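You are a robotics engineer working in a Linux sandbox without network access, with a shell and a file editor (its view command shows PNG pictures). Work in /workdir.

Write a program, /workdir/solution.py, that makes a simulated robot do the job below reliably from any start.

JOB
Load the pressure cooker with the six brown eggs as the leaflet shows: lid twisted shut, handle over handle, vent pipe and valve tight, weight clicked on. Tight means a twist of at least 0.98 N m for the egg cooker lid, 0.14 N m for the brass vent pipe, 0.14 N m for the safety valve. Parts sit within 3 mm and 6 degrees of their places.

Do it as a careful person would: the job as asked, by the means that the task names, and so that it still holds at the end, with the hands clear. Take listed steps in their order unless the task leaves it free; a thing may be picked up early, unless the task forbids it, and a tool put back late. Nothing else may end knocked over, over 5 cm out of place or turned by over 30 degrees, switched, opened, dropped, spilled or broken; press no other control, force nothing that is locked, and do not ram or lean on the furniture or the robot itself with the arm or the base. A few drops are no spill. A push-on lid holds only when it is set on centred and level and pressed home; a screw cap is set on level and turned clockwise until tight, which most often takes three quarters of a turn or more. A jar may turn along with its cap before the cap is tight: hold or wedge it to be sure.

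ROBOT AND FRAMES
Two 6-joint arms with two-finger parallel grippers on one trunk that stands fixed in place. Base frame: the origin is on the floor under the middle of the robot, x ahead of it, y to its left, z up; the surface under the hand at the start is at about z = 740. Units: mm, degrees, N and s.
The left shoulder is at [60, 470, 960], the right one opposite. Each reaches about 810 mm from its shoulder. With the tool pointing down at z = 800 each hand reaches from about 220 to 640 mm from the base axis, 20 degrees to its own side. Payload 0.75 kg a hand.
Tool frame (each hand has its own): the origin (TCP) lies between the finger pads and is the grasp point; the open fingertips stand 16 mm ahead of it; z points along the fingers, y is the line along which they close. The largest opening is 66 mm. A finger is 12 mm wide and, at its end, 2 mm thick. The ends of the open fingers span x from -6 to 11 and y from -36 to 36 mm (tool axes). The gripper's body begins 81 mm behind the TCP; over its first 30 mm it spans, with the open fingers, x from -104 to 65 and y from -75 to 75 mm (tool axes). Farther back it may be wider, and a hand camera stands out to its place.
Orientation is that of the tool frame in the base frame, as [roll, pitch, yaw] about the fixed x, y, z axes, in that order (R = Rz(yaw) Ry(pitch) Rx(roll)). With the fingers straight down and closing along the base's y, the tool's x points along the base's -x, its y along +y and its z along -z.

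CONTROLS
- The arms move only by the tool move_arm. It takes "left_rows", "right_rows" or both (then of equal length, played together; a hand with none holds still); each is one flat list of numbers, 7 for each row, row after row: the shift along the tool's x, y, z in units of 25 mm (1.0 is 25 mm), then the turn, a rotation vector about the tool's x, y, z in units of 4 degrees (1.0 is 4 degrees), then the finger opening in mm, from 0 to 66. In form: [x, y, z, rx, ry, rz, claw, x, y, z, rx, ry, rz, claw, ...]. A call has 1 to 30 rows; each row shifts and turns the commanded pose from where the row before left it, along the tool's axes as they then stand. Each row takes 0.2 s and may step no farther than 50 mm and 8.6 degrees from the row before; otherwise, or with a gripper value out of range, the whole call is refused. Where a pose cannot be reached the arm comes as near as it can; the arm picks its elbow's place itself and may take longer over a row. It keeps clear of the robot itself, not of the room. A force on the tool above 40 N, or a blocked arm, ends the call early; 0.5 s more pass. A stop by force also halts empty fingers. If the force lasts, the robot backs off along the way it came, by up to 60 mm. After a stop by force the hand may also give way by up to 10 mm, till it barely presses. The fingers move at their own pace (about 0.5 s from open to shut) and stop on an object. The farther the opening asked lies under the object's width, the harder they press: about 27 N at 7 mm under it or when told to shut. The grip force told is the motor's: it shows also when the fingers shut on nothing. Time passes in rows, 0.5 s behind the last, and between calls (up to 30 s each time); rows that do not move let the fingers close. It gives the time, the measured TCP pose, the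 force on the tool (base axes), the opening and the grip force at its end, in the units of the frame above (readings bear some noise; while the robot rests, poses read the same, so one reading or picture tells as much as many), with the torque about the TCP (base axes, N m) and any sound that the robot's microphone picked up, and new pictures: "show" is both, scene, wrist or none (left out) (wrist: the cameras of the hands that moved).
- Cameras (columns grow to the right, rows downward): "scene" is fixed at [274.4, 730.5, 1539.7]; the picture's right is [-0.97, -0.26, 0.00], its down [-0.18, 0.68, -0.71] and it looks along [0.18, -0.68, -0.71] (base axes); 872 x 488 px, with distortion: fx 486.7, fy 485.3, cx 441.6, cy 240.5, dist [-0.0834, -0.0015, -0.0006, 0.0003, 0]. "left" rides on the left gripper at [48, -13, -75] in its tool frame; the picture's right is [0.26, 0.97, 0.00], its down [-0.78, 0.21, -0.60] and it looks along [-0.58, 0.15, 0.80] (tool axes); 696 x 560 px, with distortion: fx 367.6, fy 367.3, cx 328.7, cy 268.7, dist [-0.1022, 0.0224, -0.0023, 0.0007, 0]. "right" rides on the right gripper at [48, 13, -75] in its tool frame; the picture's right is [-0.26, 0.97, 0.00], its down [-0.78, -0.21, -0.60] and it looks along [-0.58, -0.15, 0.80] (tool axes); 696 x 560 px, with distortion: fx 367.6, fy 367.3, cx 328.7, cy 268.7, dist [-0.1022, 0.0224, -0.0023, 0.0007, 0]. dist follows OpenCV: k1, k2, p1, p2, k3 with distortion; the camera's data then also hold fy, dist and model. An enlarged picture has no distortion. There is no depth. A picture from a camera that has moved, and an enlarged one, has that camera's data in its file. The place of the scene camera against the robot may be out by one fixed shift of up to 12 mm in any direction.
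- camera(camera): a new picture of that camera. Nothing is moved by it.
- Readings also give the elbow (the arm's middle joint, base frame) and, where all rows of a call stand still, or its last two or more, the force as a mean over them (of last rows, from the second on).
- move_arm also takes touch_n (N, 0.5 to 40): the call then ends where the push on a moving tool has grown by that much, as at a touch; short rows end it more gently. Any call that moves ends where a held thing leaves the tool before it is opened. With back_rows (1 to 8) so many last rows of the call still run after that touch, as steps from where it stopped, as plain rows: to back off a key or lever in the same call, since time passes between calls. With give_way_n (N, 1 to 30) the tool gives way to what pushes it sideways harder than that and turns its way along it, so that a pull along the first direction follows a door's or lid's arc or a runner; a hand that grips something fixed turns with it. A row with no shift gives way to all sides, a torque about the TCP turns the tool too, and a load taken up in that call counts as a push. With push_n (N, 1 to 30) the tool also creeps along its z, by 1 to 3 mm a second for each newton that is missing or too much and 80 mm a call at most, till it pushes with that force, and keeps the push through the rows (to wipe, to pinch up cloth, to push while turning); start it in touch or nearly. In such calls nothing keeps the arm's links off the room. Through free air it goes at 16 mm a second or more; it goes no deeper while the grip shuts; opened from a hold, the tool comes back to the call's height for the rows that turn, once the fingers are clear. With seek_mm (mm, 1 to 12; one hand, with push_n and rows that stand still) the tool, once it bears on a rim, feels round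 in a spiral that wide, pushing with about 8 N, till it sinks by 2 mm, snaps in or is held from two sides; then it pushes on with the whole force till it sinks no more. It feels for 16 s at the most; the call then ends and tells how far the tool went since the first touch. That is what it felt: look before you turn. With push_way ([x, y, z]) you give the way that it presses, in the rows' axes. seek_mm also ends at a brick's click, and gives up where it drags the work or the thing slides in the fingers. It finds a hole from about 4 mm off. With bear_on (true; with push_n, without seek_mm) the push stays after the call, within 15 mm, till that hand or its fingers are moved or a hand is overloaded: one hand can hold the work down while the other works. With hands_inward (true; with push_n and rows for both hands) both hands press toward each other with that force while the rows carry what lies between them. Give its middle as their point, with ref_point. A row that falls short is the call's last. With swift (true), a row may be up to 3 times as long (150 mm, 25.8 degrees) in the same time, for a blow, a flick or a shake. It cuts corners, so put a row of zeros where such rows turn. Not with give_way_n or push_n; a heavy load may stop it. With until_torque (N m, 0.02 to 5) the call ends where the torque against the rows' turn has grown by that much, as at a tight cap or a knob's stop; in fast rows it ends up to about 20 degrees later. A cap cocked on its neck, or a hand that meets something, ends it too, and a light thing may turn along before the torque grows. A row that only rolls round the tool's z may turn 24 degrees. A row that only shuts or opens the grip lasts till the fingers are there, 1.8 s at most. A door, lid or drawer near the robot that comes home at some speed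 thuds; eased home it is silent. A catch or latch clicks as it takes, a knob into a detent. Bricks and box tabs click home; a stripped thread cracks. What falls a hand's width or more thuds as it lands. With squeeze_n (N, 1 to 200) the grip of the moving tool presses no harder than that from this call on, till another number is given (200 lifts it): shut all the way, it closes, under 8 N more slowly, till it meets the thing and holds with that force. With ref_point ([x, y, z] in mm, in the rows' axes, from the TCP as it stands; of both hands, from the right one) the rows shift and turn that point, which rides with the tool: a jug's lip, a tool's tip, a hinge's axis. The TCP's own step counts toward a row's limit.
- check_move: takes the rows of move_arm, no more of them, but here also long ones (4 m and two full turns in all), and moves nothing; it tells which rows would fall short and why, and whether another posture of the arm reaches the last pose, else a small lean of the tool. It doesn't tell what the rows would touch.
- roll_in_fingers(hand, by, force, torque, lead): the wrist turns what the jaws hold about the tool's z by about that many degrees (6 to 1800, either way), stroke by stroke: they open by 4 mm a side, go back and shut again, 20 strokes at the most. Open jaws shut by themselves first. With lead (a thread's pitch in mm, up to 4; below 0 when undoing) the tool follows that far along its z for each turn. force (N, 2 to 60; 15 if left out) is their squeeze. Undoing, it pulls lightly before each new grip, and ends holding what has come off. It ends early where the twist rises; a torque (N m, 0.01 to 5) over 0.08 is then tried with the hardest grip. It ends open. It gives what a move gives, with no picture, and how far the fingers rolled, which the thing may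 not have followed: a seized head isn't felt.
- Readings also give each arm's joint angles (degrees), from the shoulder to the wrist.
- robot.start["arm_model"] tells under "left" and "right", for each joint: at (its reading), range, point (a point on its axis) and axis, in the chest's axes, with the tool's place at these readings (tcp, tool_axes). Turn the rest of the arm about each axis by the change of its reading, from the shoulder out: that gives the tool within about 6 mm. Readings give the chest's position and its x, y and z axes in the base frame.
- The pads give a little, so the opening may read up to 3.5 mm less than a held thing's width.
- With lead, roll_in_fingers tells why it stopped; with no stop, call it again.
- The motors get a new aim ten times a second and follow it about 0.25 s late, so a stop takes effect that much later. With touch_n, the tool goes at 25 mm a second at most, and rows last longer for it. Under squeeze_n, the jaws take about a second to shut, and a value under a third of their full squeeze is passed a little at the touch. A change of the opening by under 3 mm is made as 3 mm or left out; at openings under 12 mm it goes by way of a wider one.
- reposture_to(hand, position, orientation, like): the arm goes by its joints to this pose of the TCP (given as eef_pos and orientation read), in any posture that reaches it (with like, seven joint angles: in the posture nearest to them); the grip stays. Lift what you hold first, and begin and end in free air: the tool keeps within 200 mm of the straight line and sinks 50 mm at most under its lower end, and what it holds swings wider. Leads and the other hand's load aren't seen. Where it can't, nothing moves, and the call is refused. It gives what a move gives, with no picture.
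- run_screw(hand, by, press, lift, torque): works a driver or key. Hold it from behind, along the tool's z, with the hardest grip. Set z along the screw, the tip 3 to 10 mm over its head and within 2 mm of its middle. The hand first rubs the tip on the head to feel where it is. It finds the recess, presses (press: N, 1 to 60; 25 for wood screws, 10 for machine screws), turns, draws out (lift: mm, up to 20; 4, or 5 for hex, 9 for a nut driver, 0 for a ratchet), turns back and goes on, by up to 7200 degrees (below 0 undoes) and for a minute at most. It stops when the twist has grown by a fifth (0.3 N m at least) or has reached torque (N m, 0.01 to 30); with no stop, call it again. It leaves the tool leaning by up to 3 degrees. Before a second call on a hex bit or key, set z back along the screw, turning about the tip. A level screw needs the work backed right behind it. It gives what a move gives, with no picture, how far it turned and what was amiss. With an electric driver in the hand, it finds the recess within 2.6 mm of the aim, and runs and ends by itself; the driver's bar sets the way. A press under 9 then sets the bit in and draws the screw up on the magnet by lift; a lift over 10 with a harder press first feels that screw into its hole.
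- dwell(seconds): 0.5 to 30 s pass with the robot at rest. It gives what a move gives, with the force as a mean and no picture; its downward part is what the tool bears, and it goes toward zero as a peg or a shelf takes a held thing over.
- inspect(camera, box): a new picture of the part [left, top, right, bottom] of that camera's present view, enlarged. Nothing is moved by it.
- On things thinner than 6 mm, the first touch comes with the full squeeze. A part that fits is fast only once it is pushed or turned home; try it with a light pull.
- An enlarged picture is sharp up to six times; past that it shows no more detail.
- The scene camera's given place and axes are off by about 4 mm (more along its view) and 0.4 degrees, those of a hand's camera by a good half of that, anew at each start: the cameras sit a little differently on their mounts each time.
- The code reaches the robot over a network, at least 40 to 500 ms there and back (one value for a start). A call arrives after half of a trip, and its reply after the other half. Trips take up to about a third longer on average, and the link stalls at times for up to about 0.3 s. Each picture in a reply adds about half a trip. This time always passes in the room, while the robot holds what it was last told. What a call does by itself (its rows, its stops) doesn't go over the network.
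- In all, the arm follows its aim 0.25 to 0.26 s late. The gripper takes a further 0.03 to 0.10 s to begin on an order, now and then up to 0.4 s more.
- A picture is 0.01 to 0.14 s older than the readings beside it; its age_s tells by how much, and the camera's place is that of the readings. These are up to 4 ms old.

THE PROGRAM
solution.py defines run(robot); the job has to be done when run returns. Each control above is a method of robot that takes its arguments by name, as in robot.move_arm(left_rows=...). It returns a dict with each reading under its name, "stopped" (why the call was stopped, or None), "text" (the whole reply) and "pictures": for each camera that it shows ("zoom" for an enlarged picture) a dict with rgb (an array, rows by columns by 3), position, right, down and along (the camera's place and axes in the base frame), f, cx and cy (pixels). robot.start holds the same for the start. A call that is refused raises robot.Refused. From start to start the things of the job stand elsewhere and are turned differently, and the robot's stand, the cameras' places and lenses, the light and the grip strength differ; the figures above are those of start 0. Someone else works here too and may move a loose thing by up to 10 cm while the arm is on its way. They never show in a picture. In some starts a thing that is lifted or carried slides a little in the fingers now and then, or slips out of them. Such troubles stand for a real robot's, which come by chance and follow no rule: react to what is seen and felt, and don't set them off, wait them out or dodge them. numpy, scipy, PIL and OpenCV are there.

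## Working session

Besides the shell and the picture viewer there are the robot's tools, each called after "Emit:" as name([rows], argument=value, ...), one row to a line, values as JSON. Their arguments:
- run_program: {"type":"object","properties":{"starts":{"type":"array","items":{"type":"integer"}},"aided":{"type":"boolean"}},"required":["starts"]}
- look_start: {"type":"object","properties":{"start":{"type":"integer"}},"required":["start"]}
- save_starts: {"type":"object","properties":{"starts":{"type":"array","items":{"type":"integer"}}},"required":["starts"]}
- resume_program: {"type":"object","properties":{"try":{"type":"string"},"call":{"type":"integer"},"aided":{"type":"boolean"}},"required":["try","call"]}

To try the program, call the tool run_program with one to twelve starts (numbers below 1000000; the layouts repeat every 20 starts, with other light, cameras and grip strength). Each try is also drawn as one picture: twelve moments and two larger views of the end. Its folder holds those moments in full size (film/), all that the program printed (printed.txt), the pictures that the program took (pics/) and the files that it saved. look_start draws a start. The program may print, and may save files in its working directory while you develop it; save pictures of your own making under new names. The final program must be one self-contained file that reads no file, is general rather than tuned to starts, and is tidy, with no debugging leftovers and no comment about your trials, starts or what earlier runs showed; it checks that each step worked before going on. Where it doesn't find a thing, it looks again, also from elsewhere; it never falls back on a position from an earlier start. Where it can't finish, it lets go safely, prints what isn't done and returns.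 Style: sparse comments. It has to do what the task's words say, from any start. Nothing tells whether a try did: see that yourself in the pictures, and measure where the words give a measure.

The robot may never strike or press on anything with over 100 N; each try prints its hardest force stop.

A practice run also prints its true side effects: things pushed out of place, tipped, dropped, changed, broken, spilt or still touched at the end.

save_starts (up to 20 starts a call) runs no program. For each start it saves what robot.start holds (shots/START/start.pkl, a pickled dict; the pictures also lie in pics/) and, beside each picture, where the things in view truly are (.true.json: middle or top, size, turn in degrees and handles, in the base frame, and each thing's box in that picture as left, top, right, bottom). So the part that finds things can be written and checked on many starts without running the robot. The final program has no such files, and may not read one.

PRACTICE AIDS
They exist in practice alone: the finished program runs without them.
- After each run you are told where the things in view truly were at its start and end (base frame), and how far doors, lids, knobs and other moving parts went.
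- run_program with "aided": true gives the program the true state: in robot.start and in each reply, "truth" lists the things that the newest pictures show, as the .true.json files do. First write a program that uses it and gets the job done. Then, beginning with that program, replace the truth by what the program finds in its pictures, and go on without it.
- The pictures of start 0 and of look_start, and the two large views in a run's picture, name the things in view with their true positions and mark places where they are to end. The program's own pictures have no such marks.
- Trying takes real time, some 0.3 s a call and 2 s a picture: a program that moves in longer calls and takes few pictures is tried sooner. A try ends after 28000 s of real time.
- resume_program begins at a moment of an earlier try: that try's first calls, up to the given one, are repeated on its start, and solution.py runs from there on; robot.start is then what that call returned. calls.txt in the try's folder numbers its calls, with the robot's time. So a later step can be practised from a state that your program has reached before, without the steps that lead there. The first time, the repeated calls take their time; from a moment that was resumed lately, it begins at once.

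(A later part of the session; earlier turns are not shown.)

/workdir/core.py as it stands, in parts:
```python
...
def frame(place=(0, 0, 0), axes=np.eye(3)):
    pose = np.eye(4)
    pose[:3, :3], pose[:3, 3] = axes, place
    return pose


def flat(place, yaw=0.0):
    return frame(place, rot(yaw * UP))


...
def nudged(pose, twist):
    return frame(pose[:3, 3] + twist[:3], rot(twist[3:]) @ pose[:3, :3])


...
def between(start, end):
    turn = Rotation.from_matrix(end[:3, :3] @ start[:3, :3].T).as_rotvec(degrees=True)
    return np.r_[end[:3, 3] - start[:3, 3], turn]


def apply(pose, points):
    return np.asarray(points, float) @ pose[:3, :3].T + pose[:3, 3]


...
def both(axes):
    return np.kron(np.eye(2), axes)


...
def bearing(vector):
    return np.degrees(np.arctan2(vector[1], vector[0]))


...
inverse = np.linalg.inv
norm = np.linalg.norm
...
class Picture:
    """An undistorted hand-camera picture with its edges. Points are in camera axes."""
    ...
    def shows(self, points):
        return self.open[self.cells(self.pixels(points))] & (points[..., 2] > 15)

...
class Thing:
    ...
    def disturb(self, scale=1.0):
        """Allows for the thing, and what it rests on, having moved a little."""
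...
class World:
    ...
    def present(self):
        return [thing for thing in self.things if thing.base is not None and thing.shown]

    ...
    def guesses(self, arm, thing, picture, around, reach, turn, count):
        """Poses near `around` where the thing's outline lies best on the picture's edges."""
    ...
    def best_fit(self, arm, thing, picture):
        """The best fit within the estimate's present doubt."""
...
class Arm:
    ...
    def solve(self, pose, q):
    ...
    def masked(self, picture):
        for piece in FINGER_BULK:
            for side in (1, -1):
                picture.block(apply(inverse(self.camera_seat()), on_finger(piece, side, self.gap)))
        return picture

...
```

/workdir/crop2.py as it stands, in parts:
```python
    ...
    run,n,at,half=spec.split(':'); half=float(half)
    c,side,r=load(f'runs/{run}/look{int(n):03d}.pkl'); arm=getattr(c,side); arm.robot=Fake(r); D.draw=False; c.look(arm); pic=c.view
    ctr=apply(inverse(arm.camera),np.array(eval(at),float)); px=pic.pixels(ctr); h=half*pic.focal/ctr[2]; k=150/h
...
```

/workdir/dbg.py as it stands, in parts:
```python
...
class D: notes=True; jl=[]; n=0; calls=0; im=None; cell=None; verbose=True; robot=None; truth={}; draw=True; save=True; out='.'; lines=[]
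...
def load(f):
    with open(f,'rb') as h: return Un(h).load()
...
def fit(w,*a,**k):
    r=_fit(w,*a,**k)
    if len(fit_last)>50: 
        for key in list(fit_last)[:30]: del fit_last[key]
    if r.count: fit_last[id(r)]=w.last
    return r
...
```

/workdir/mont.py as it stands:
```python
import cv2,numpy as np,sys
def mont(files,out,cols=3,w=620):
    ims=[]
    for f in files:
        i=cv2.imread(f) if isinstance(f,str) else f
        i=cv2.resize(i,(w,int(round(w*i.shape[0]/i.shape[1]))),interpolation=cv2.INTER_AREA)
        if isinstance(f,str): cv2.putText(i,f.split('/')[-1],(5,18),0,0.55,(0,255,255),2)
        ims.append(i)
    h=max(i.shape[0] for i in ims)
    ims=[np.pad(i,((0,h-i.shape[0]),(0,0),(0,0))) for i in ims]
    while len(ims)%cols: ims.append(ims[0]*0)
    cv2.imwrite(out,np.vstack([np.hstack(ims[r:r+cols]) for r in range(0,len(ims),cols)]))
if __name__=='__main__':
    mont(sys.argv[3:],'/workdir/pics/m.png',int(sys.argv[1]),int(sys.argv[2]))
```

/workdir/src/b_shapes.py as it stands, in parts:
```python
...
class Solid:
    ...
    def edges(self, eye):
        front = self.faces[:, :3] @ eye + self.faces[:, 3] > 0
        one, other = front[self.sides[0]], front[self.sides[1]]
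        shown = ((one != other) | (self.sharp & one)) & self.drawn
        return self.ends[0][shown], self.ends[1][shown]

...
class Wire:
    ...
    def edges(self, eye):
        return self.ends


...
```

View /workdir/pics/m.png

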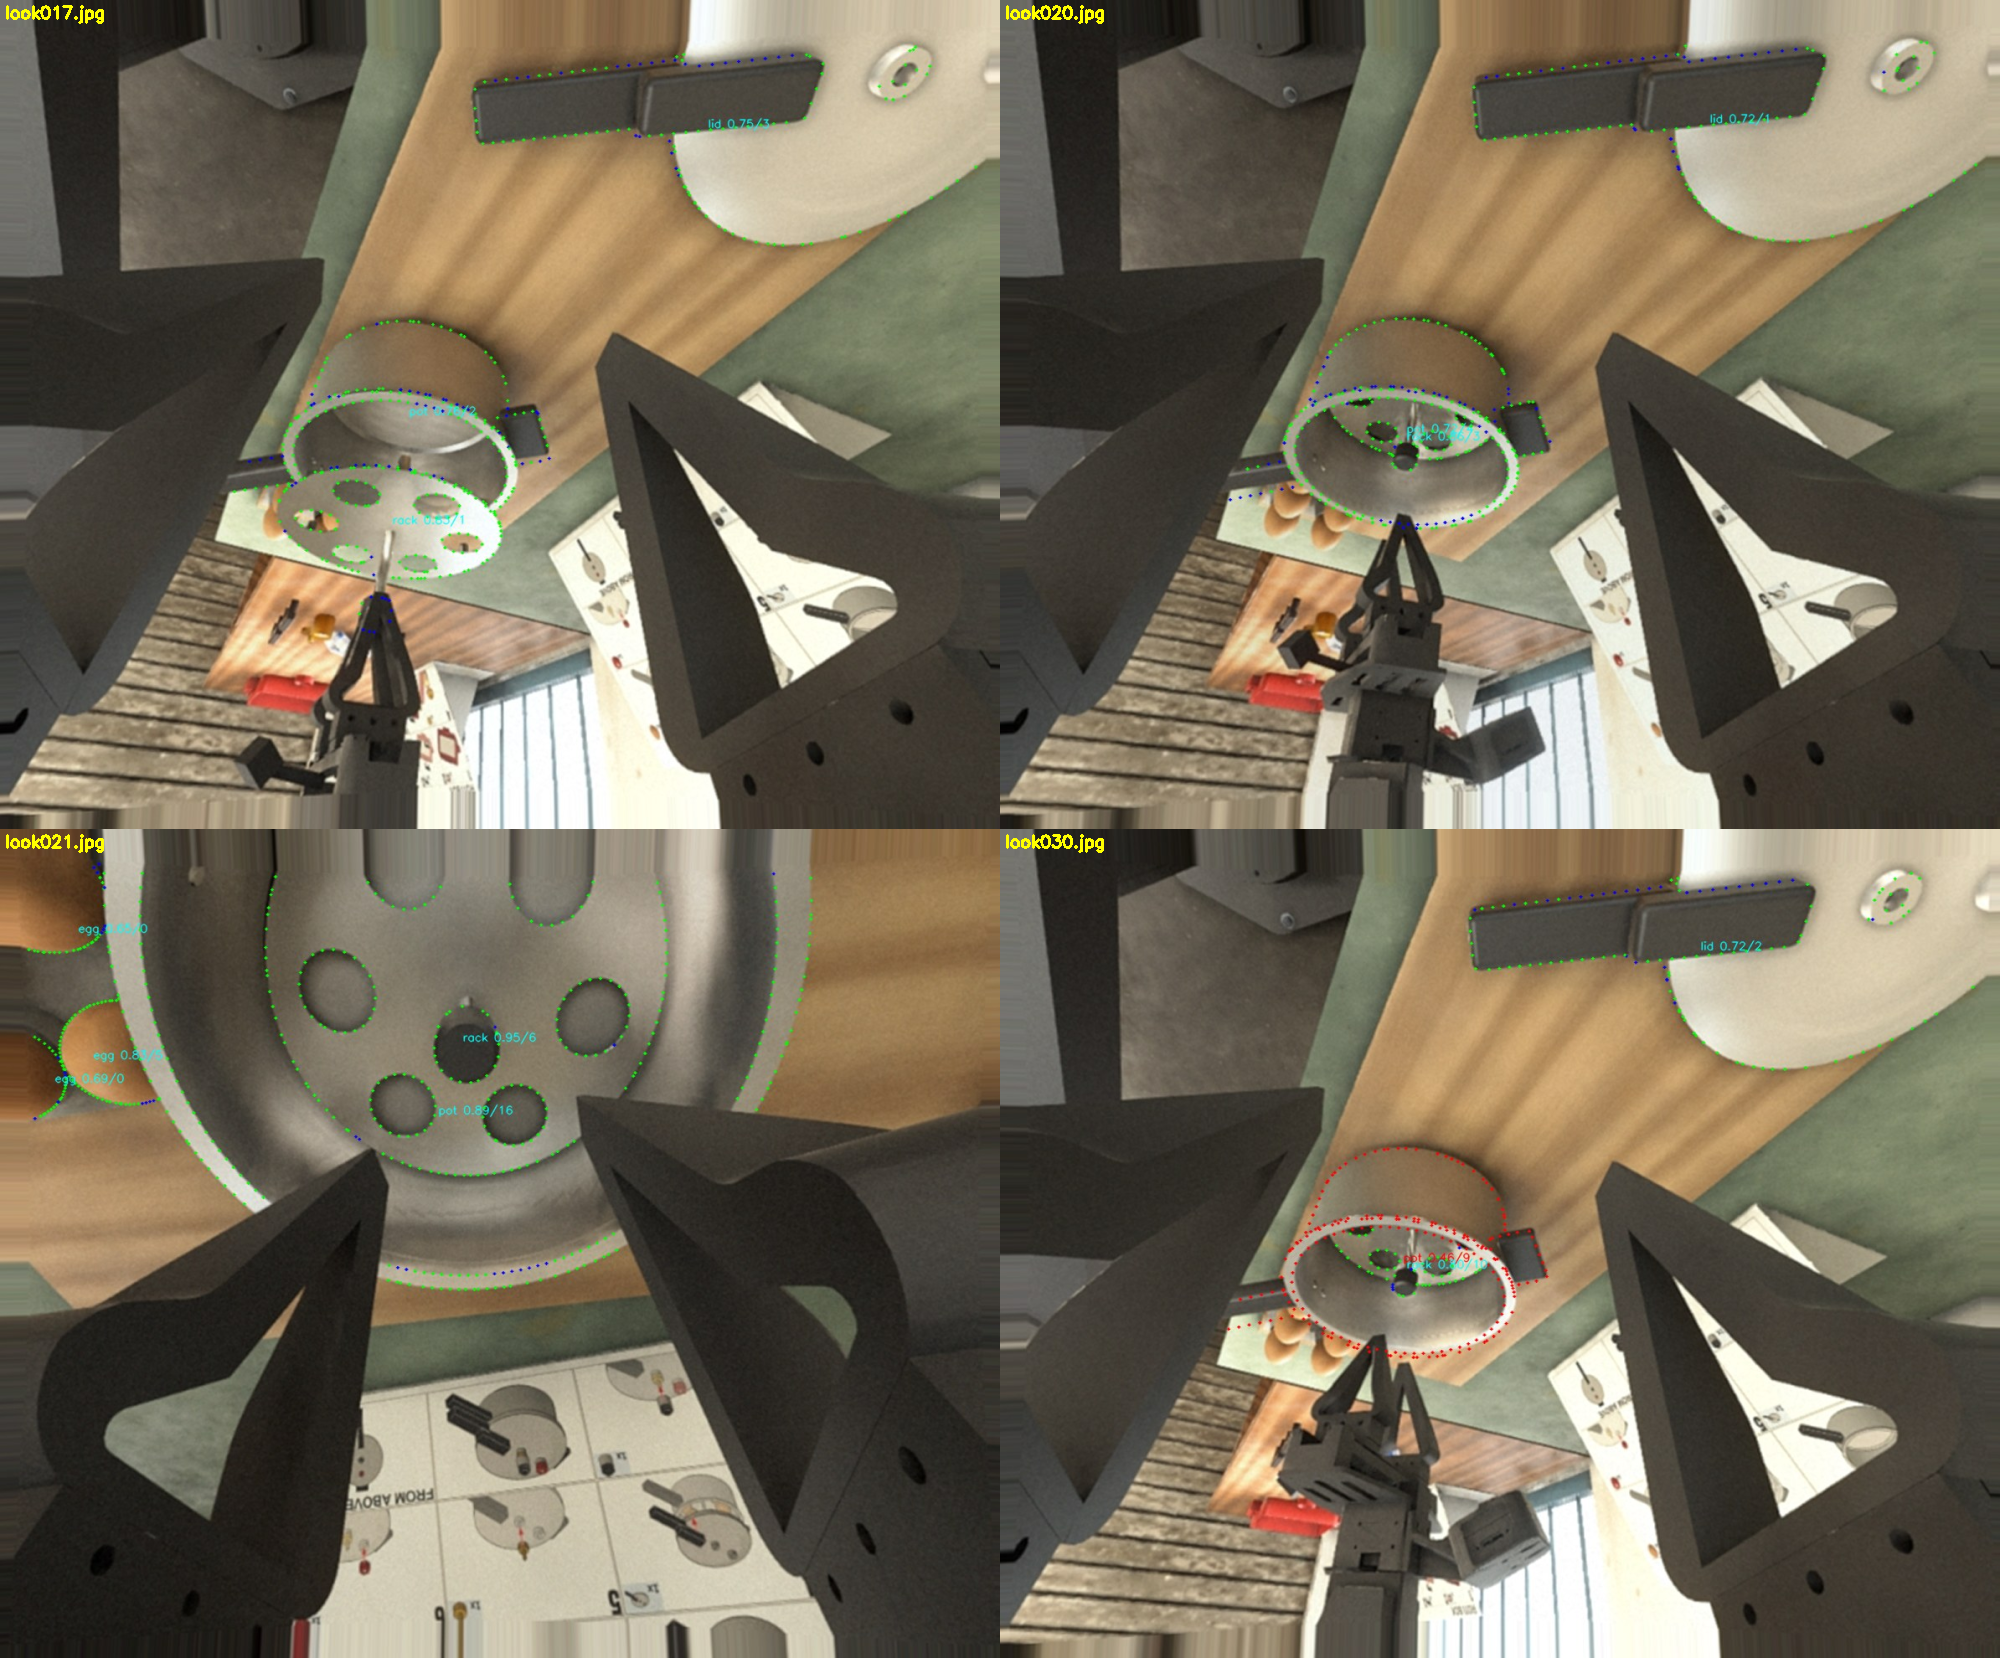

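```bash
cd /workdir; cat > t12.py <<'E'
from dbg import *
import glob
for run in ('034_start30','034_start29'):
  for f in sorted(glob.glob(f'runs/{run}/look*.pkl')):
    c,side,r=load(f); a=getattr(c,side)
    if side+'_eef_pos' not in r: print(f,'no readings',list(r)); continue
    now=frame(r[side+'_eef_pos'],Rotation.from_euler('xyz',r[side+'_orientation'],degrees=True).as_matrix())
    d=between(a.reading,now)
    if norm(d[:3])>.5 or norm(d[3:])>.2: print(f,side,d.round(2).tolist(),round(r['clock']-a.reply['clock'],1))
E
python3 t12.py | head -70
```

```text
runs/034_start30/look001.pkl no readings ['stopped', 'text', 'taken', 'truth', 'pictures']
runs/034_start30/look002.pkl no readings ['stopped', 'text', 'taken', 'truth', 'pictures']
runs/034_start30/look003.pkl no readings ['stopped', 'text', 'taken', 'truth', 'pictures']
runs/034_start30/look004.pkl no readings ['stopped', 'text', 'taken', 'truth', 'pictures']
runs/034_start30/look005.pkl no readings ['stopped', 'text', 'taken', 'truth', 'pictures']
runs/034_start30/look006.pkl no readings ['stopped', 'text', 'taken', 'truth', 'pictures']
runs/034_start30/look007.pkl no readings ['stopped', 'text', 'taken', 'truth', 'pictures']
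runs/034_start30/look008.pkl no readings ['stopped', 'text', 'taken', 'truth', 'pictures']
runs/034_start30/look009.pkl no readings ['stopped', 'text', 'taken', 'truth', 'pictures']
runs/034_start30/look010.pkl no readings ['stopped', 'text', 'taken', 'truth', 'pictures']
runs/034_start30/look011.pkl no readings ['stopped', 'text', 'taken', 'truth', 'pictures']
runs/034_start30/look012.pkl no readings ['stopped', 'text', 'taken', 'truth', 'pictures']
runs/034_start30/look013.pkl no readings ['stopped', 'text', 'taken', 'truth', 'pictures']
runs/034_start30/look014.pkl no readings ['stopped', 'text', 'taken', 'truth', 'pictures']
runs/034_start30/look015.pkl no readings ['stopped', 'text', 'taken', 'truth', 'pictures']
runs/034_start30/look016.pkl no readings ['stopped', 'text', 'taken', 'truth', 'pictures']
runs/034_start30/look017.pkl no readings ['stopped', 'text', 'taken', 'truth', 'pictures']
runs/034_start30/look018.pkl no readings ['stopped', 'text', 'taken', 'truth', 'pictures']
runs/034_start30/look019.pkl no readings ['stopped', 'text', 'taken', 'truth', 'pictures']
runs/034_start30/look020.pkl no readings ['stopped', 'text', 'taken', 'truth', 'pictures']
runs/034_start30/look021.pkl no readings ['stopped', 'text', 'taken', 'truth', 'pictures']
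runs/034_start30/look022.pkl no readings ['stopped', 'text', 'taken', 'truth', 'pictures']
runs/034_start30/look023.pkl no readings ['stopped', 'text', 'taken', 'truth', 'pictures']
runs/034_start30/look024.pkl no readings ['stopped', 'text', 'taken', 'truth', 'pictures']
runs/034_start30/look025.pkl no readings ['stopped', 'text', 'taken', 'truth', 'pictures']
runs/034_start30/look026.pkl no readings ['stopped', 'text', 'taken', 'truth', 'pictures']
runs/034_start30/look027.pkl no readings ['stopped', 'text', 'taken', 'truth', 'pictures']
runs/034_start30/look028.pkl no readings ['stopped', 'text', 'taken', 'truth', 'pictures']
runs/034_start30/look029.pkl no readings ['stopped', 'text', 'taken', 'truth', 'pictures']
runs/034_start30/look030.pkl no readings ['stopped', 'text', 'taken', 'truth', 'pictures']
runs/034_start30/look031.pkl no readings ['stopped', 'text', 'taken', 'truth', 'pictures']
runs/034_start30/look032.pkl no readings ['stopped', 'text', 'taken', 'truth', 'pictures']
runs/034_start30/look033.pkl no readings ['stopped', 'text', 'taken', 'truth', 'pictures']
runs/034_start30/look034.pkl no readings ['stopped', 'text', 'taken', 'truth', 'pictures']
runs/034_start30/look035.pkl no readings ['stopped', 'text', 'taken', 'truth', 'pictures']
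runs/034_start30/look036.pkl no readings ['stopped', 'text', 'taken', 'truth', 'pictures']
runs/034_start30/look037.pkl no readings ['stopped', 'text', 'taken', 'truth', 'pictures']
runs/034_start30/look038.pkl no readings ['stopped', 'text', 'taken', 'truth', 'pictures']
runs/034_start30/look039.pkl no readings ['stopped', 'text', 'taken', 'truth', 'pictures']
runs/034_start30/look040.pkl no readings ['stopped', 'text', 'taken', 'truth', 'pictures']
runs/034_start30/look041.pkl no readings ['stopped', 'text', 'taken', 'truth', 'pictures']
runs/034_start30/look042.pkl no readings ['stopped', 'text', 'taken', 'truth', 'pictures']
runs/034_start30/look043.pkl no readings ['stopped', 'text', 'taken', 'truth', 'pictures']
runs/034_start30/look044.pkl no readings ['stopped', 'text', 'taken', 'truth', 'pictures']
runs/034_start30/look045.pkl no readings ['stopped', 'text', 'taken', 'truth', 'pictures']
runs/034_start30/look046.pkl no readings ['stopped', 'text', 'taken', 'truth', 'pictures']
runs/034_start30/look047.pkl no readings ['stopped', 'text', 'taken', 'truth', 'pictures']
runs/034_start30/look048.pkl no readings ['stopped', 'text', 'taken', 'truth', 'pictures']
runs/034_start30/look049.pkl no readings ['stopped', 'text', 'taken', 'truth', 'pictures']
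runs/034_start30/look050.pkl no readings ['stopped', 'text', 'taken', 'truth', 'pictures']
runs/034_start30/look051.pkl no readings ['stopped', 'text', 'taken', 'truth', 'pictures']
runs/034_start30/look052.pkl no readings ['stopped', 'text', 'taken', 'truth', 'pictures']
runs/034_start30/look053.pkl no readings ['stopped', 'text', 'taken', 'truth', 'pictures']
runs/034_start30/look054.pkl no readings ['stopped', 'text', 'taken', 'truth', 'pictures']
runs/034_start30/look055.pkl no readings ['stopped', 'text', 'taken', 'truth', 'pictures']
runs/034_start30/look056.pkl no readings ['stopped', 'text', 'taken', 'truth', 'pictures']
runs/034_start30/look057.pkl no readings ['stopped', 'text', 'taken', 'truth', 'pictures']
runs/034_start30/look058.pkl no readings ['stopped', 'text', 'taken', 'truth', 'pictures']
runs/034_start30/look059.pkl no readings ['stopped', 'text', 'taken', 'truth', 'pictures']
runs/034_start30/look060.pkl no readings ['stopped', 'text', 'taken', 'truth', 'pictures']
runs/034_start30/look061.pkl no readings ['stopped', 'text', 'taken', 'truth', 'pictures']
runs/034_start30/look062.pkl no readings ['stopped', 'text', 'taken', 'truth', 'pictures']
runs/034_start30/look063.pkl no readings ['stopped', 'text', 'taken', 'truth', 'pictures']
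runs/034_start30/look064.pkl no readings ['stopped', 'text', 'taken', 'truth', 'pictures']
runs/034_start30/look065.pkl no readings ['stopped', 'text', 'taken', 'truth', 'pictures']
runs/034_start30/look066.pkl no readings ['stopped', 'text', 'taken', 'truth', 'pictures']
runs/034_start30/look067.pkl no readings ['stopped', 'text', 'taken', 'truth', 'pictures']
runs/034_start30/look068.pkl no readings ['stopped', 'text', 'taken', 'truth', 'pictures']
runs/034_start30/look069.pkl no readings ['stopped', 'text', 'taken', 'truth', 'pictures']
runs/034_start30/look070.pkl no readings ['stopped', 'text', 'taken', 'truth', 'pictures']Traceback (most recent call last):
  File "/workdir/t12.py", line 6, in <module>
    if side+'_eef_pos' not in r: print(f,'no readings',list(r)); continue
                                 ~~~~~^^^^^^^^^^^^^^^^^^^^^^^^^
BrokenPipeError: [Errno 32] Broken pipe
```

```bash
cd /workdir; cat > t12.py <<'E'
from dbg import *
import glob
for run in ('034_start30','034_start29'):
  n=0
  for f in sorted(glob.glob(f'runs/{run}/look*.pkl')):
    c,side,r=load(f); a=getattr(c,side); cam=list(r['pictures'].values())[0]
    view = Rotation.from_matrix(np.array([cam['right'], cam['down'], cam['along']]).T).as_matrix()
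    now=frame(cam['position'],view)@inverse(a.mount)
    d=between(a.reading,now); n+=1
    if norm(d[:3])>.6 or norm(d[3:])>.2: print(f,side,d.round(2).tolist())
  print(n, {k:v for k,v in cam.items() if k!='rgb'})
E
python3 t12.py | head -60
```

```text
runs/034_start30/look001.pkl right [-0.61, -0.23, -0.72, 0.05, -0.11, -0.11]
runs/034_start30/look002.pkl right [0.33, 1.27, -0.15, 0.05, -0.07, 0.04]
runs/034_start30/look003.pkl right [0.03, 1.81, -0.01, 0.25, -0.15, 0.11]
runs/034_start30/look004.pkl right [-1.23, -0.11, -0.42, 0.12, 0.1, -0.06]
runs/034_start30/look005.pkl left [0.74, -0.25, 0.17, -0.01, -0.03, -0.01]
runs/034_start30/look006.pkl left [0.45, 0.11, -0.59, 0.08, -0.01, -0.03]
runs/034_start30/look007.pkl left [-0.07, 0.92, -0.37, -0.02, 0.04, -0.16]
runs/034_start30/look008.pkl left [1.45, -0.83, 0.34, 0.04, -0.06, 0.02]
runs/034_start30/look009.pkl right [0.25, 1.06, -0.29, 0.08, -0.07, 0.08]
runs/034_start30/look010.pkl right [0.22, 0.87, -0.46, 0.08, -0.1, -0.06]
runs/034_start30/look011.pkl right [-0.21, 1.15, 0.42, 0.14, 0.06, -0.06]
runs/034_start30/look012.pkl right [0.36, 0.89, 0.24, 0.05, -0.11, 0.01]
runs/034_start30/look014.pkl right [0.21, 0.54, -0.21, 0.01, -0.01, 0.03]
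runs/034_start30/look015.pkl left [0.45, 0.7, -0.35, 0.09, 0.12, -0.14]
runs/034_start30/look017.pkl left [0.5, 0.29, 0.11, 0.03, 0.1, -0.22]
runs/034_start30/look018.pkl right [-0.17, 0.32, -0.63, -0.01, 0.03, -0.05]
runs/034_start30/look020.pkl left [0.94, -1.4, 0.75, -0.08, 0.02, -0.38]
runs/034_start30/look021.pkl right [0.43, 0.81, 1.3, 0.19, -0.16, -0.04]
runs/034_start30/look022.pkl right [0.34, 1.27, 0.11, 0.1, -0.15, -0.05]
runs/034_start30/look023.pkl right [-0.02, 0.79, -0.17, 0.05, -0.1, 0.01]
runs/034_start30/look024.pkl right [0.07, 0.72, 0.27, 0.04, 0.01, -0.02]
runs/034_start30/look025.pkl left [0.6, 0.44, -0.3, 0.0, 0.07, -0.35]
runs/034_start30/look026.pkl right [-0.13, 1.02, 0.67, 0.07, -0.16, 0.14]
runs/034_start30/look027.pkl left [0.85, 0.03, -0.13, -0.05, 0.04, -0.45]
runs/034_start30/look028.pkl right [0.17, 1.23, -1.52, -0.05, -0.01, -0.04]
runs/034_start30/look029.pkl right [-0.07, 1.04, -0.44, 0.05, -0.12, 0.02]
runs/034_start30/look030.pkl left [1.21, -1.75, 0.68, -0.22, -0.09, -0.65]
runs/034_start30/look031.pkl right [0.4, 1.51, 2.17, 0.21, -0.19, 0.04]
runs/034_start30/look032.pkl right [0.64, 1.51, -0.73, 0.06, -0.12, -0.02]
runs/034_start30/look033.pkl right [-0.17, 0.9, -0.27, 0.05, -0.04, 0.03]
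runs/034_start30/look034.pkl right [0.21, 1.1, 1.02, 0.12, -0.09, -0.06]
runs/034_start30/look035.pkl left [0.36, 0.54, -0.38, 0.08, 0.03, -0.08]
runs/034_start30/look036.pkl right [-0.01, 0.66, -0.19, 0.01, -0.16, -0.07]
runs/034_start30/look037.pkl left [0.58, 0.06, -0.21, 0.03, -0.02, -0.13]
runs/034_start30/look038.pkl right [0.2, 1.4, -0.11, 0.07, -0.08, 0.02]
runs/034_start30/look039.pkl right [-0.16, 1.08, -0.29, 0.05, -0.04, 0.02]
runs/034_start30/look040.pkl left [1.28, -2.62, 0.81, -0.21, -0.22, -0.36]
runs/034_start30/look041.pkl right [0.57, 1.18, 1.62, 0.12, -0.18, -0.05]
runs/034_start30/look042.pkl right [-0.9, -0.24, -0.7, -0.03, 0.07, -0.04]
runs/034_start30/look043.pkl right [-0.77, -0.33, -0.6, 0.04, 0.06, -0.04]
runs/034_start30/look044.pkl right [-0.94, -0.45, -0.06, 0.1, 0.04, 0.0]
runs/034_start30/look045.pkl right [-0.64, 1.37, -0.69, 0.02, -0.02, -0.1]
runs/034_start30/look046.pkl right [-0.01, 0.96, 0.16, 0.05, -0.1, -0.08]
runs/034_start30/look047.pkl right [-0.69, 1.98, -1.18, 0.2, 0.01, -0.09]
runs/034_start30/look048.pkl right [-0.26, 1.51, -0.44, 0.03, -0.11, 0.02]
runs/034_start30/look049.pkl right [-0.29, 1.27, -0.47, 0.1, -0.11, -0.02]
runs/034_start30/look050.pkl right [-1.42, 0.86, -1.52, 0.05, 0.14, -0.02]
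runs/034_start30/look051.pkl right [-1.34, 1.45, -0.22, 0.16, -0.12, 0.02]
runs/034_start30/look052.pkl right [-1.59, 1.64, -0.17, 0.18, -0.02, -0.06]
runs/034_start30/look053.pkl right [-1.17, 1.38, -0.64, 0.12, -0.09, -0.06]
runs/034_start30/look054.pkl right [-1.3, 1.68, -0.17, 0.22, -0.1, -0.06]
runs/034_start30/look055.pkl right [-1.4, 1.85, 0.17, 0.15, -0.03, -0.02]
runs/034_start30/look056.pkl right [-0.96, 2.13, -0.71, 0.11, -0.05, 0.01]
runs/034_start30/look057.pkl right [-1.42, 1.73, -0.57, 0.13, 0.01, -0.07]
runs/034_start30/look058.pkl right [-1.61, 1.64, -0.24, 0.2, -0.06, -0.01]
runs/034_start30/look059.pkl right [-1.57, 0.69, -0.27, 0.16, -0.02, -0.04]
runs/034_start30/look060.pkl right [-2.1, 0.85, -0.45, 0.18, 0.04, -0.07]
runs/034_start30/look061.pkl right [-2.07, 0.89, -0.08, 0.11, 0.01, -0.09]
runs/034_start30/look062.pkl right [-1.23, -0.53, -0.69, 0.02, 0.12, -0.03]
runs/034_start30/look063.pkl right [-0.88, -0.47, -0.44, 0.07, 0.06, -0.02]Traceback (most recent call last):
  File "/workdir/t12.py", line 10, in <module>
    if norm(d[:3])>.6 or norm(d[3:])>.2: print(f,side,d.round(2).tolist())
                                         ~~~~~^^^^^^^^^^^^^^^^^^^^^^^^^^^^
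BrokenPipeError: [Errno 32] Broken pipe
```

```bash
cd /workdir; cat > t12.py <<'E'
from dbg import *
import glob
for run in ('034_start30','034_start29','032_start27'):
  L={'left':[],'right':[]}
  for f in sorted(glob.glob(f'runs/{run}/look*.pkl')):
    c,side,r=load(f); a=getattr(c,side); cam=list(r['pictures'].values())[0]
    view = Rotation.from_matrix(np.array([cam['right'], cam['down'], cam['along']]).T).as_matrix()
    now=frame(cam['position'],view)@inverse(a.mount)
    d=between(a.reading,now); q=a.solve(now,a.q); cmd=a.solve(a.command,a.q)
    L[side].append((int(f[-7:-4]),both(now[:3,:3].T)@d,d,q-a.q,a.slack.copy(),cmd-a.q))
  for s in L:
    print(run,s,'mount',getattr(c,s).mount[:3,3].round(2).tolist())
    for k,name in ((1,'tool'),(2,'base'),(3,'dq')):
        A=np.array([l[k] for l in L[s]]); print('  ',name,A.mean(0).round(2).tolist(),A.std(0).round(2).tolist())
    A=np.array([l[3] for l in L[s]]); S=np.array([l[4] for l in L[s]]); print('   corr slack',[round(np.corrcoef(A[:,j],S[:,j])[0,1],2).item() for j in range(6)])
  if run=='034_start30':
    for l in L['left'][:16]: print(l[0],l[3].round(2).tolist(),l[4].round(0).tolist(),l[5].round(2).tolist())
print(r['text'], {k:v for k,v in cam.items() if k!='rgb'})
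E
python3 t12.py
```

```text
034_start30 left mount [46.85, -12.06, -75.4]
   tool [0.39, -0.38, 0.13, 0.05, 0.0, 0.05] [0.96, 0.94, 0.32, 0.07, 0.08, 0.17]
   base [0.9, 0.14, -0.21, 0.05, -0.02, -0.06] [0.71, 0.84, 0.39, 0.07, 0.07, 0.17]
   dq [-0.06, 0.16, -0.23, -0.05, 0.1, -0.09] [0.08, 0.14, 0.27, 0.09, 0.13, 0.2]
   corr slack [-0.23, 0.08, 0.08, 0.28, 0.27, 0.67]
034_start30 right mount [48.58, 13.08, -74.33]
   tool [-0.75, 0.01, 0.18, 0.04, -0.05, 0.02] [0.83, 0.75, 0.57, 0.07, 0.1, 0.06]
   base [-0.5, 0.72, -0.21, 0.08, -0.04, -0.02] [0.68, 0.76, 0.57, 0.06, 0.08, 0.06]
   dq [0.08, -0.01, 0.07, 0.03, -0.12, 0.09] [0.08, 0.15, 0.29, 0.08, 0.15, 0.12]
   corr slack [0.05, 0.32, 0.26, 0.27, 0.35, 0.09]
5 [-0.03, 0.12, -0.16, -0.01, 0.01, -0.04] [1.0, 1.0, -1.0, -1.0, 1.0, 1.0] [0.67, 1.33, -1.4, -0.63, 0.25, 0.93]
6 [-0.03, 0.08, -0.01, -0.06, -0.02, -0.05] [1.0, 1.0, -1.0, -1.0, -1.0, -1.0] [0.3, 1.15, -1.52, -0.36, 0.42, -0.46]
7 [-0.13, -0.05, 0.14, 0.07, -0.02, -0.31] [-1.0, 1.0, 1.0, 1.0, -1.0, -1.0] [0.13, 0.77, -0.13, -0.44, 0.07, 0.05]
8 [0.04, 0.31, -0.54, -0.07, 0.18, 0.1] [1.0, 1.0, -1.0, 1.0, 1.0, 1.0] [0.71, 0.53, -0.88, -0.47, 0.25, 1.01]
15 [-0.13, 0.09, -0.06, 0.05, 0.15, -0.27] [1.0, 1.0, -1.0, 1.0, -1.0, -1.0] [0.44, 0.84, -0.98, -0.24, 0.26, -0.13]
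17 [-0.12, 0.1, -0.17, 0.09, 0.19, -0.34] [1.0, 1.0, -1.0, 1.0, -1.0, -1.0] [0.44, 0.84, -0.98, -0.24, 0.26, -0.13]
20 [-0.01, 0.3, -0.54, 0.12, 0.25, -0.38] [1.0, 1.0, -1.0, 1.0, -1.0, -1.0] [0.44, 0.84, -0.98, -0.24, 0.26, -0.13]
25 [-0.15, 0.1, -0.07, 0.13, 0.09, -0.52] [1.0, 1.0, -1.0, 1.0, -1.0, -1.0] [0.45, 0.61, -0.86, -0.16, 0.14, -0.31]
27 [-0.15, 0.15, -0.17, 0.16, 0.08, -0.62] [1.0, 1.0, -1.0, 1.0, -1.0, -1.0] [0.45, 0.61, -0.86, -0.16, 0.14, -0.31]
30 [-0.03, 0.29, -0.49, 0.21, 0.06, -0.71] [1.0, 1.0, -1.0, 1.0, -1.0, -1.0] [0.45, 0.61, -0.86, -0.16, 0.14, -0.31]
35 [-0.08, 0.04, 0.0, -0.01, 0.05, -0.16] [1.0, 1.0, -1.0, 1.0, -1.0, -1.0] [0.38, 0.78, -0.79, -0.19, 0.08, -0.21]
37 [-0.06, 0.09, -0.08, -0.01, 0.02, -0.18] [1.0, 1.0, -1.0, 1.0, -1.0, -1.0] [0.38, 0.78, -0.79, -0.19, 0.08, -0.21]
40 [0.12, 0.34, -0.58, 0.04, -0.03, -0.26] [1.0, 1.0, -1.0, 1.0, -1.0, -1.0] [0.38, 0.78, -0.79, -0.19, 0.08, -0.21]
82 [-0.14, 0.23, -0.34, -0.12, 0.15, -0.12] [1.0, 1.0, -1.0, 1.0, 1.0, -1.0] [0.55, 0.1, -0.07, -0.33, -0.49, 0.05]
83 [-0.12, 0.2, -0.25, -0.17, 0.11, -0.07] [1.0, 1.0, 1.0, 1.0, -1.0, -1.0] [0.43, 0.26, 0.81, -0.51, -0.69, 0.01]
84 [-0.16, 0.24, -0.38, -0.12, 0.24, -0.16] [-0.0, -1.0, -1.0, -1.0, 1.0, 1.0] [0.17, -2.14, -0.15, -0.86, -0.32, 0.47]
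034_start29 left mount [48.0, -11.42, -75.07]
   tool [-0.41, -0.68, 0.16, 0.02, 0.0, 0.03] [0.78, 0.5, 0.54, 0.08, 0.08, 0.08]
   base [0.2, 0.43, 0.35, 0.05, 0.02, -0.02] [1.0, 0.54, 0.41, 0.07, 0.09, 0.07]
   dq [-0.06, -0.06, 0.04, -0.05, 0.02, -0.08] [0.09, 0.14, 0.23, 0.08, 0.1, 0.12]
   corr slack [-0.39, 0.31, -0.21, 0.54, -0.01, -0.29]
034_start29 right mount [48.32, 11.72, -74.21]
   tool [-0.38, 0.75, -0.06, 0.07, -0.05, -0.03] [1.04, 0.77, 0.57, 0.08, 0.12, 0.07]
   base [-0.63, -0.34, -0.02, 0.08, -0.01, 0.04] [0.86, 1.04, 0.61, 0.09, 0.1, 0.08]
   dq [-0.01, -0.17, 0.3, 0.04, -0.18, -0.05] [0.14, 0.24, 0.44, 0.1, 0.26, 0.2]
   corr slack [0.45, 0.28, 0.25, 0.25, 0.12, 0.1]
032_start27 left mount [48.77, -12.52, -75.36]
   tool [-1.01, -0.25, 0.22, -0.01, 0.08, -0.06] [0.92, 0.85, 0.53, 0.07, 0.06, 0.16]
   base [-0.76, -0.62, -0.1, 0.0, -0.03, 0.06] [0.78, 1.05, 0.55, 0.09, 0.08, 0.15]
   dq [0.12, -0.06, 0.14, -0.04, -0.12, 0.19] [0.12, 0.3, 0.54, 0.1, 0.32, 0.18]
   corr slack [0.01, 0.18, 0.37, -0.03, 0.31, 0.1]
032_start27 right mount [46.78, 12.19, -74.16]
   tool [0.71, 0.24, 0.05, -0.03, -0.0, -0.0] [0.85, 0.77, 0.78, 0.1, 0.07, 0.09]
   base [0.56, -0.57, -0.03, 0.02, -0.0, 0.0] [0.79, 0.82, 0.74, 0.08, 0.1, 0.09]
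   dq [-0.09, 0.01, -0.01, 0.01, -0.01, -0.08] [0.09, 0.19, 0.32, 0.06, 0.18, 0.13]
   corr slack [0.32, 0.18, 0.21, 0.27, 0.24, 0.41]
taken {'position': array([ 387.1,  120.9, 1081.8]), 'right': array([0.5, 0.9, 0. ]), 'down': array([ 0.7, -0.4,  0.6]), 'along': array([ 0.5, -0.3, -0.8]), 'f': 367.6, 'cx': 328.7, 'cy': 268.7, 'fy': 367.3, 'dist': array([-0.1,  0. , -0. ,  0. ,  0. ]), 'model': 'radial', 'age_s': 0.042}
```

```bash
cd /workdir; cat > t13.py <<'E'
from dbg import *
import glob
D.verbose=False; D.draw=False
res=[]
for run in sys.argv[1:]:
  for f in sorted(glob.glob(f'runs/{run}/look*.pkl'))[8:130]:
    row=[]
    for al in (0,.5,1,1.5):
        c,side,r=load(f); a=getattr(c,side)
        if side not in r['pictures']: break
        cam=r['pictures'][side]
        view = Rotation.from_matrix(np.array([cam['right'], cam['down'], cam['along']]).T).as_matrix()
        now=frame(cam['position'],view)@inverse(a.mount)
        d=between(a.reading,now); a.q=a.solve(nudged(a.reading,al*d),a.q)
        if al==0: pic=a.masked(Picture(cam))
        ts=[t for t in sorted(c.world.present(),key=lambda t:-t.radius) if t.watched and not t.carried and t.radius>50 and np.sqrt(np.diag(c.world.cover)[t.slot][:2]).max()<4]
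        best=None
        if al==0:
            fits=[(c.world.fit(a,t,pic),c.world.things.index(t)) for t in ts if (inverse(a.camera)@t.pose)[2,3]>0]
            fits=[x for x in fits if x[0].share>.7 and x[0].count>100]
            if not fits: break
            idx=fits[0][1]
        row.append(c.world.fit(a,c.world.things[idx],pic).surprise)
    else: res.append(row)
  R=np.array(res); print(run,len(R),np.minimum(R,15).mean(0).round(2).tolist(),np.median(R,0).round(2).tolist()); res=[]
E
python3 t13.py 034_start30 & python3 t13.py 034_start29; wait
```

```text
034_start29 39 [2.14, 1.91, 2.61, 2.69] [1.24, 1.27, 1.58, 2.08]
034_start30 47 [2.21, 2.3, 3.0, 2.87] [1.34, 1.93, 2.23, 2.4]
```

```bash
cd /workdir; cat > t14.py <<'E'
from dbg import *
D.draw=False
run=sys.argv[1]
for n in sys.argv[3:]:
    c,side,r=load(f'runs/{run}/look{int(n):03d}.pkl'); a=getattr(c,side); w=c.world; t=getattr(c,sys.argv[2])
    pic=a.masked(Picture(r['pictures'][side]))
    def show(tag,f):
        st=w.state; w.state=f.state if f.count else st; print(n,tag,f'{f.share:.2f} {f.surprise:.1f} {f.count} {f.whole:.2f}',t.place,round(t.yaw%360,1)); w.state=st
    show('normal',w.best_fit(a,t,pic))
    t.disturb()
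    show('wide',w.best_fit(a,t,pic))
    for g in w.guesses(a,t,pic,t.pose,14,9,2): print('   guess',g[:3,3],bearing(g[:3,0])%360); show('   ->',w.fit(a,t,pic,g))
    show('true yaw',w.fit(a,t,pic,flat(t.place,226)))
    seen,match=w.last; pts,_,free,tell,_=w.edges(a,t,pic); sh=free&pic.shows(apply(inverse(a.camera)@t.pose,pts)); print('  telling',tell[sh].sum())
E
python3 t14.py 034_start30 pot 17 20 22 23 31 32;  python3 mont.py 2 1000 runs/034_start30/look022.jpg runs/034_start30/look031.jpg
```

```text
17 normal 0.74 2.2 163 0.74 [ 442.4 -114.9  751.9] 226.0
17 wide 0.77 1.2 165 0.74 [ 441.9 -114.2  752. ] 225.6
   guess [ 442.3 -113.6  752. ] 227.35010128144816
17    -> 0.74 1.9 165 0.74 [ 441.7 -114.2  752. ] 225.5
   guess [ 432.5 -116.8  752. ] 227.35010128144816
17    -> 0.43 6.4 168 0.72 [ 433.1 -116.2  752. ] 227.8
17 true yaw 0.76 1.4 167 0.74 [ 441.9 -114.2  752. ] 225.5
  telling 24
20 normal 0.61 7.3 215 0.79 [ 442.5 -114.8  751.9] 226.0
20 wide 0.72 4.1 220 0.82 [ 441.8 -111.3  751.9] 230.0
   guess [ 442.5 -111.7  752. ] 229.7365544823847
20    -> 0.72 4.1 220 0.82 [ 441.8 -111.3  751.9] 230.0
   guess [ 450.4 -111.7  752. ] 230.9865516459243
20    -> 0.32 7.6 217 0.89 [ 450.6 -112.1  751.9] 229.9
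20 true yaw 0.66 1.3 212 0.74 [ 441.8 -112.1  751.9] 225.5
  telling 25
22 normal 0.41 1.2 185 0.25 [ 442.  -114.   751.9] 230.0
22 wide 0.39 0.2 188 0.26 [ 442.4 -114.5  751.9] 230.3
   guess [ 441.8 -115.6  751.9] 229.81679153943034
22    -> 0.39 0.2 188 0.26 [ 442.4 -114.5  751.9] 230.3
   guess [ 435.1 -120.6  751.9] 231.06678856445822
22    -> 0.39 4.6 182 0.29 [ 436.1 -119.5  751.9] 231.4
22 true yaw 0.47 1.7 184 0.26 [ 442.4 -114.5  751.9] 226.1
  telling 19
23 normal 0.45 0.7 156 0.20 [ 442.  -113.9  751.9] 229.9
23 wide 0.48 1.5 155 0.18 [ 442.2 -113.9  751.9] 233.0
   guess [ 441.9 -113.8  752. ] 237.31986897141218
23    -> 0.50 5.5 151 0.16 [ 442.2 -114.   751.9] 236.6
   guess [ 439.  -105.1  752. ] 237.31986897141218
23    -> 0.31 7.1 150 0.12 [ 438.8 -105.8  752. ] 234.4
23 true yaw 0.45 1.1 156 0.20 [ 442.2 -113.9  751.9] 227.2
  telling 14
31 normal 0.42 5.4 172 0.24 [ 441.9 -114.   751.9] 230.1
31 wide 0.43 3.6 171 0.23 [ 441.2 -115.   751.9] 230.4
   guess [ 438.6 -115.8  751.9] 225.10406047834212
31    -> 0.43 5.5 174 0.25 [ 441.2 -115.   751.9] 225.8
   guess [ 447.  -112.1  751.9] 237.60400155834685
31    -> 0.22 5.3 169 0.23 [ 446.8 -112.   751.9] 235.7
31 true yaw 0.45 5.3 170 0.25 [ 441.3 -115.   751.9] 226.0
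  telling 19
32 normal 0.41 0.6 185 0.25 [ 442. -114.  752.] 230.2
32 wide 0.41 0.2 185 0.25 [ 442.1 -114.6  752. ] 230.5
   guess [ 441.9 -113.9  752. ] 238.8630676934011
32    -> 0.39 7.1 187 0.27 [ 442.1 -114.6  752. ] 238.0
   guess [ 435.6 -118.9  752. ] 225.113129169418
32    -> 0.38 6.6 186 0.28 [ 436.  -118.5  751.9] 225.4
32 true yaw 0.48 2.1 187 0.25 [ 442.1 -114.5  752. ] 225.9
  telling 18
```

View /workdir/pics/m.png

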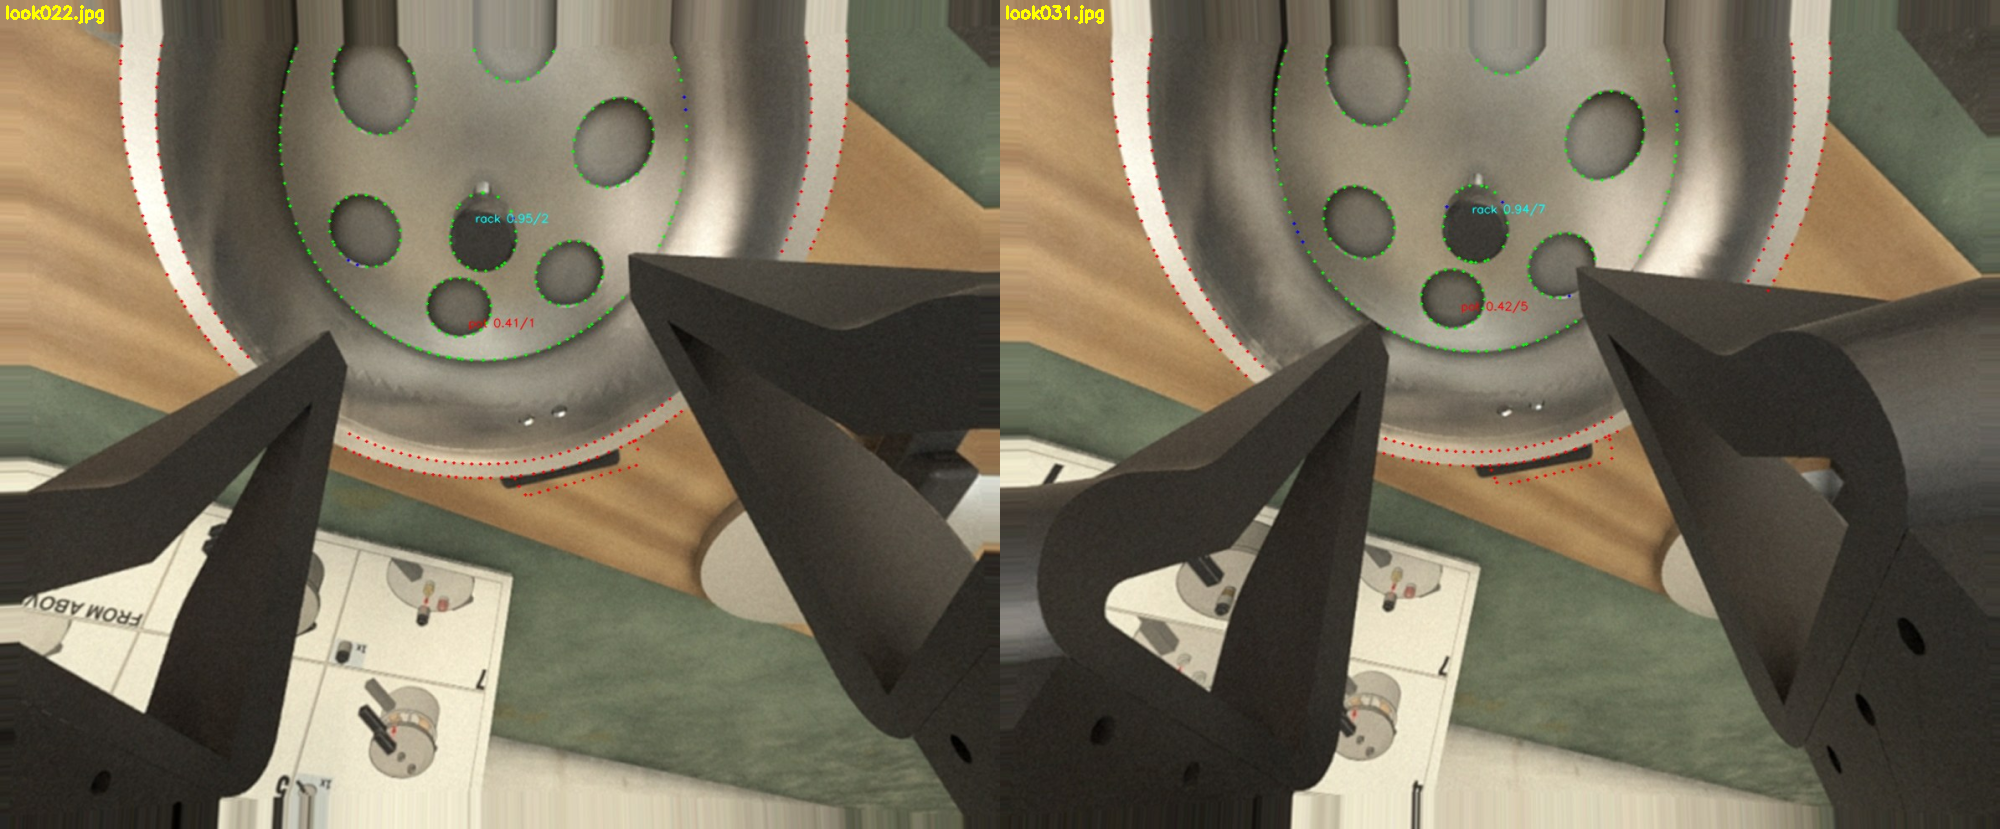

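```bash
cd /workdir; cat shapefit.py; python3 - <<'E'
import json,glob
f=sorted(glob.glob('/workdir/shots/*/pics/*scene*.true.json'))[0]
for t in json.load(open(f)): print({k:v for k,v in t.items() if k!='box'}) if isinstance(t,dict) else print(t)
E
```

```text
"""fit shape parameters on saved looks"""
import sys,glob; from dbg import *
from scipy.optimize import least_squares
D.robot=Fake(None); D.draw=False
def collect(files,name,maxd=260):
    out=[]
    for f in files:
        c,side,r=load(f); arm=getattr(c,side); arm.robot=Fake(r); t=getattr(c,name)
        for o in c.world.things: o.watched=getattr(o,'watched',True); o.shown=getattr(o,'shown',True)
        if t.base is None or norm(t.place-arm.camera[:3,3])>maxd: continue
        if t in c.look(arm): out.append((c,arm,t,c.view,f))
    return out
def fit(obs,make,p0,names,sd):
    p=np.array(p0,float)
    for it in range(6):
        A=[];b=[];sh=[]
        for k,(c,arm,t,pic,f) in enumerate(obs):
            t.shape=make(p); t.solids=[s for s in t.shape if isinstance(s,Solid)]; w=c.world
            pose=inverse(arm.camera)@t.pose; eye=inverse(pose)[:3,3]
            World.SPACING=2; pts,tan,free,_,_=w.edges(arm,t,pic); World.SPACING=7
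            s=apply(pose,pts); m=free&pic.shows(s); s=s[m]; n=pic.normals(s,tan[m]@pose[:3,:3].T)
            sh0=shifts.setdefault(f,np.zeros(3)); s=s+sh0
            off=pic.offsets(s,n,4 if it<3 else 2.5); ok=np.isfinite(off); sh.append((np.abs(off)<1.0).mean())
            sl=np.c_[n,-(n*s[:,:2]).sum(1)/s[:,2]]*pic.focal/s[:,2:]
            J=np.zeros((len(s),len(p)+2*len(obs)))
            from scipy.spatial import cKDTree
            for j in range(len(p)):
                q=p.copy(); q[j]+=.3; P=outline(make(q),eye,.15/pic.focal)[0]; px=pic.pixels(apply(pose,P)+sh0); u=pic.pixels(s)
                i=cKDTree(px).query(u)[1]; J[:,j]=np.clip(((px[i]-u)*n).sum(1)/.3,-6,6)
            B=(inverse(arm.camera)[:3,:2]); J[:,len(p)+2*k:len(p)+2*k+2]=sl@B
            wt=1/(1+(off[ok]/.9)**2); A.append(J[ok]*wt[:,None]); b.append(off[ok]*wt)
        A=np.vstack(A); b=np.concatenate(b); pr=np.r_[1/np.array(sd),np.full(2*len(obs),2.)]
        cur=np.r_[p-p0,np.zeros(2*len(obs))]
        x=np.linalg.solve(A.T@A+np.diag(pr**2),A.T@b-pr**2*cur); p+=x[:len(p)]
        for k,(c,arm,t,pic,f) in enumerate(obs): shifts[f]+=inverse(arm.camera)[:3,:2]@x[len(p)+2*k:len(p)+2*k+2]
        print(dict(zip(names,p.round(2).tolist())),np.round(np.mean(sh),2))
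    return p
shifts={}
if __name__=='__main__':
    files=sorted(glob.glob('runs/029_start26/look*.pkl')+glob.glob('runs/027_start26/look08[0-4].pkl'))
    o=collect(files,'weight',330); print(len(o))
    fit(o,lambda p:[Solid(lathe([(p[0],0),(p[0],p[1])]),True),Solid(lathe([(p[2],p[1]),(p[2],p[3]),(p[4],36)]),True),Wire(lathe([(p[4],36.1)]),True)],[13.8,23,14,26,9.5],'r h rc hc rt'.split(),[1]*5); shifts.clear()
    o=collect(files,'valve'); print(len(o))
    fit(o,lambda p:[Solid(lathe([(p[0],0),(p[0],p[1])],6)),Solid(lathe([(p[2],p[1]),(p[2],p[3])],24),True)],[13.6,14,4,16.5],'R h r top'.split(),[1]*4); shifts.clear()
    o=[x for x in collect(files,'pipe') if not x[2].carried]; print(len(o))
    fit(o,lambda p:[Solid(lathe([(p[0],0),(p[0],p[1])]),True),Solid(lathe([(p[2],p[1]),(p[2],p[3]),(p[4],34)],24),True)],[11.6,12,4,30,3],'R h r z rt'.split(),[1]*5)
time_s
things
```

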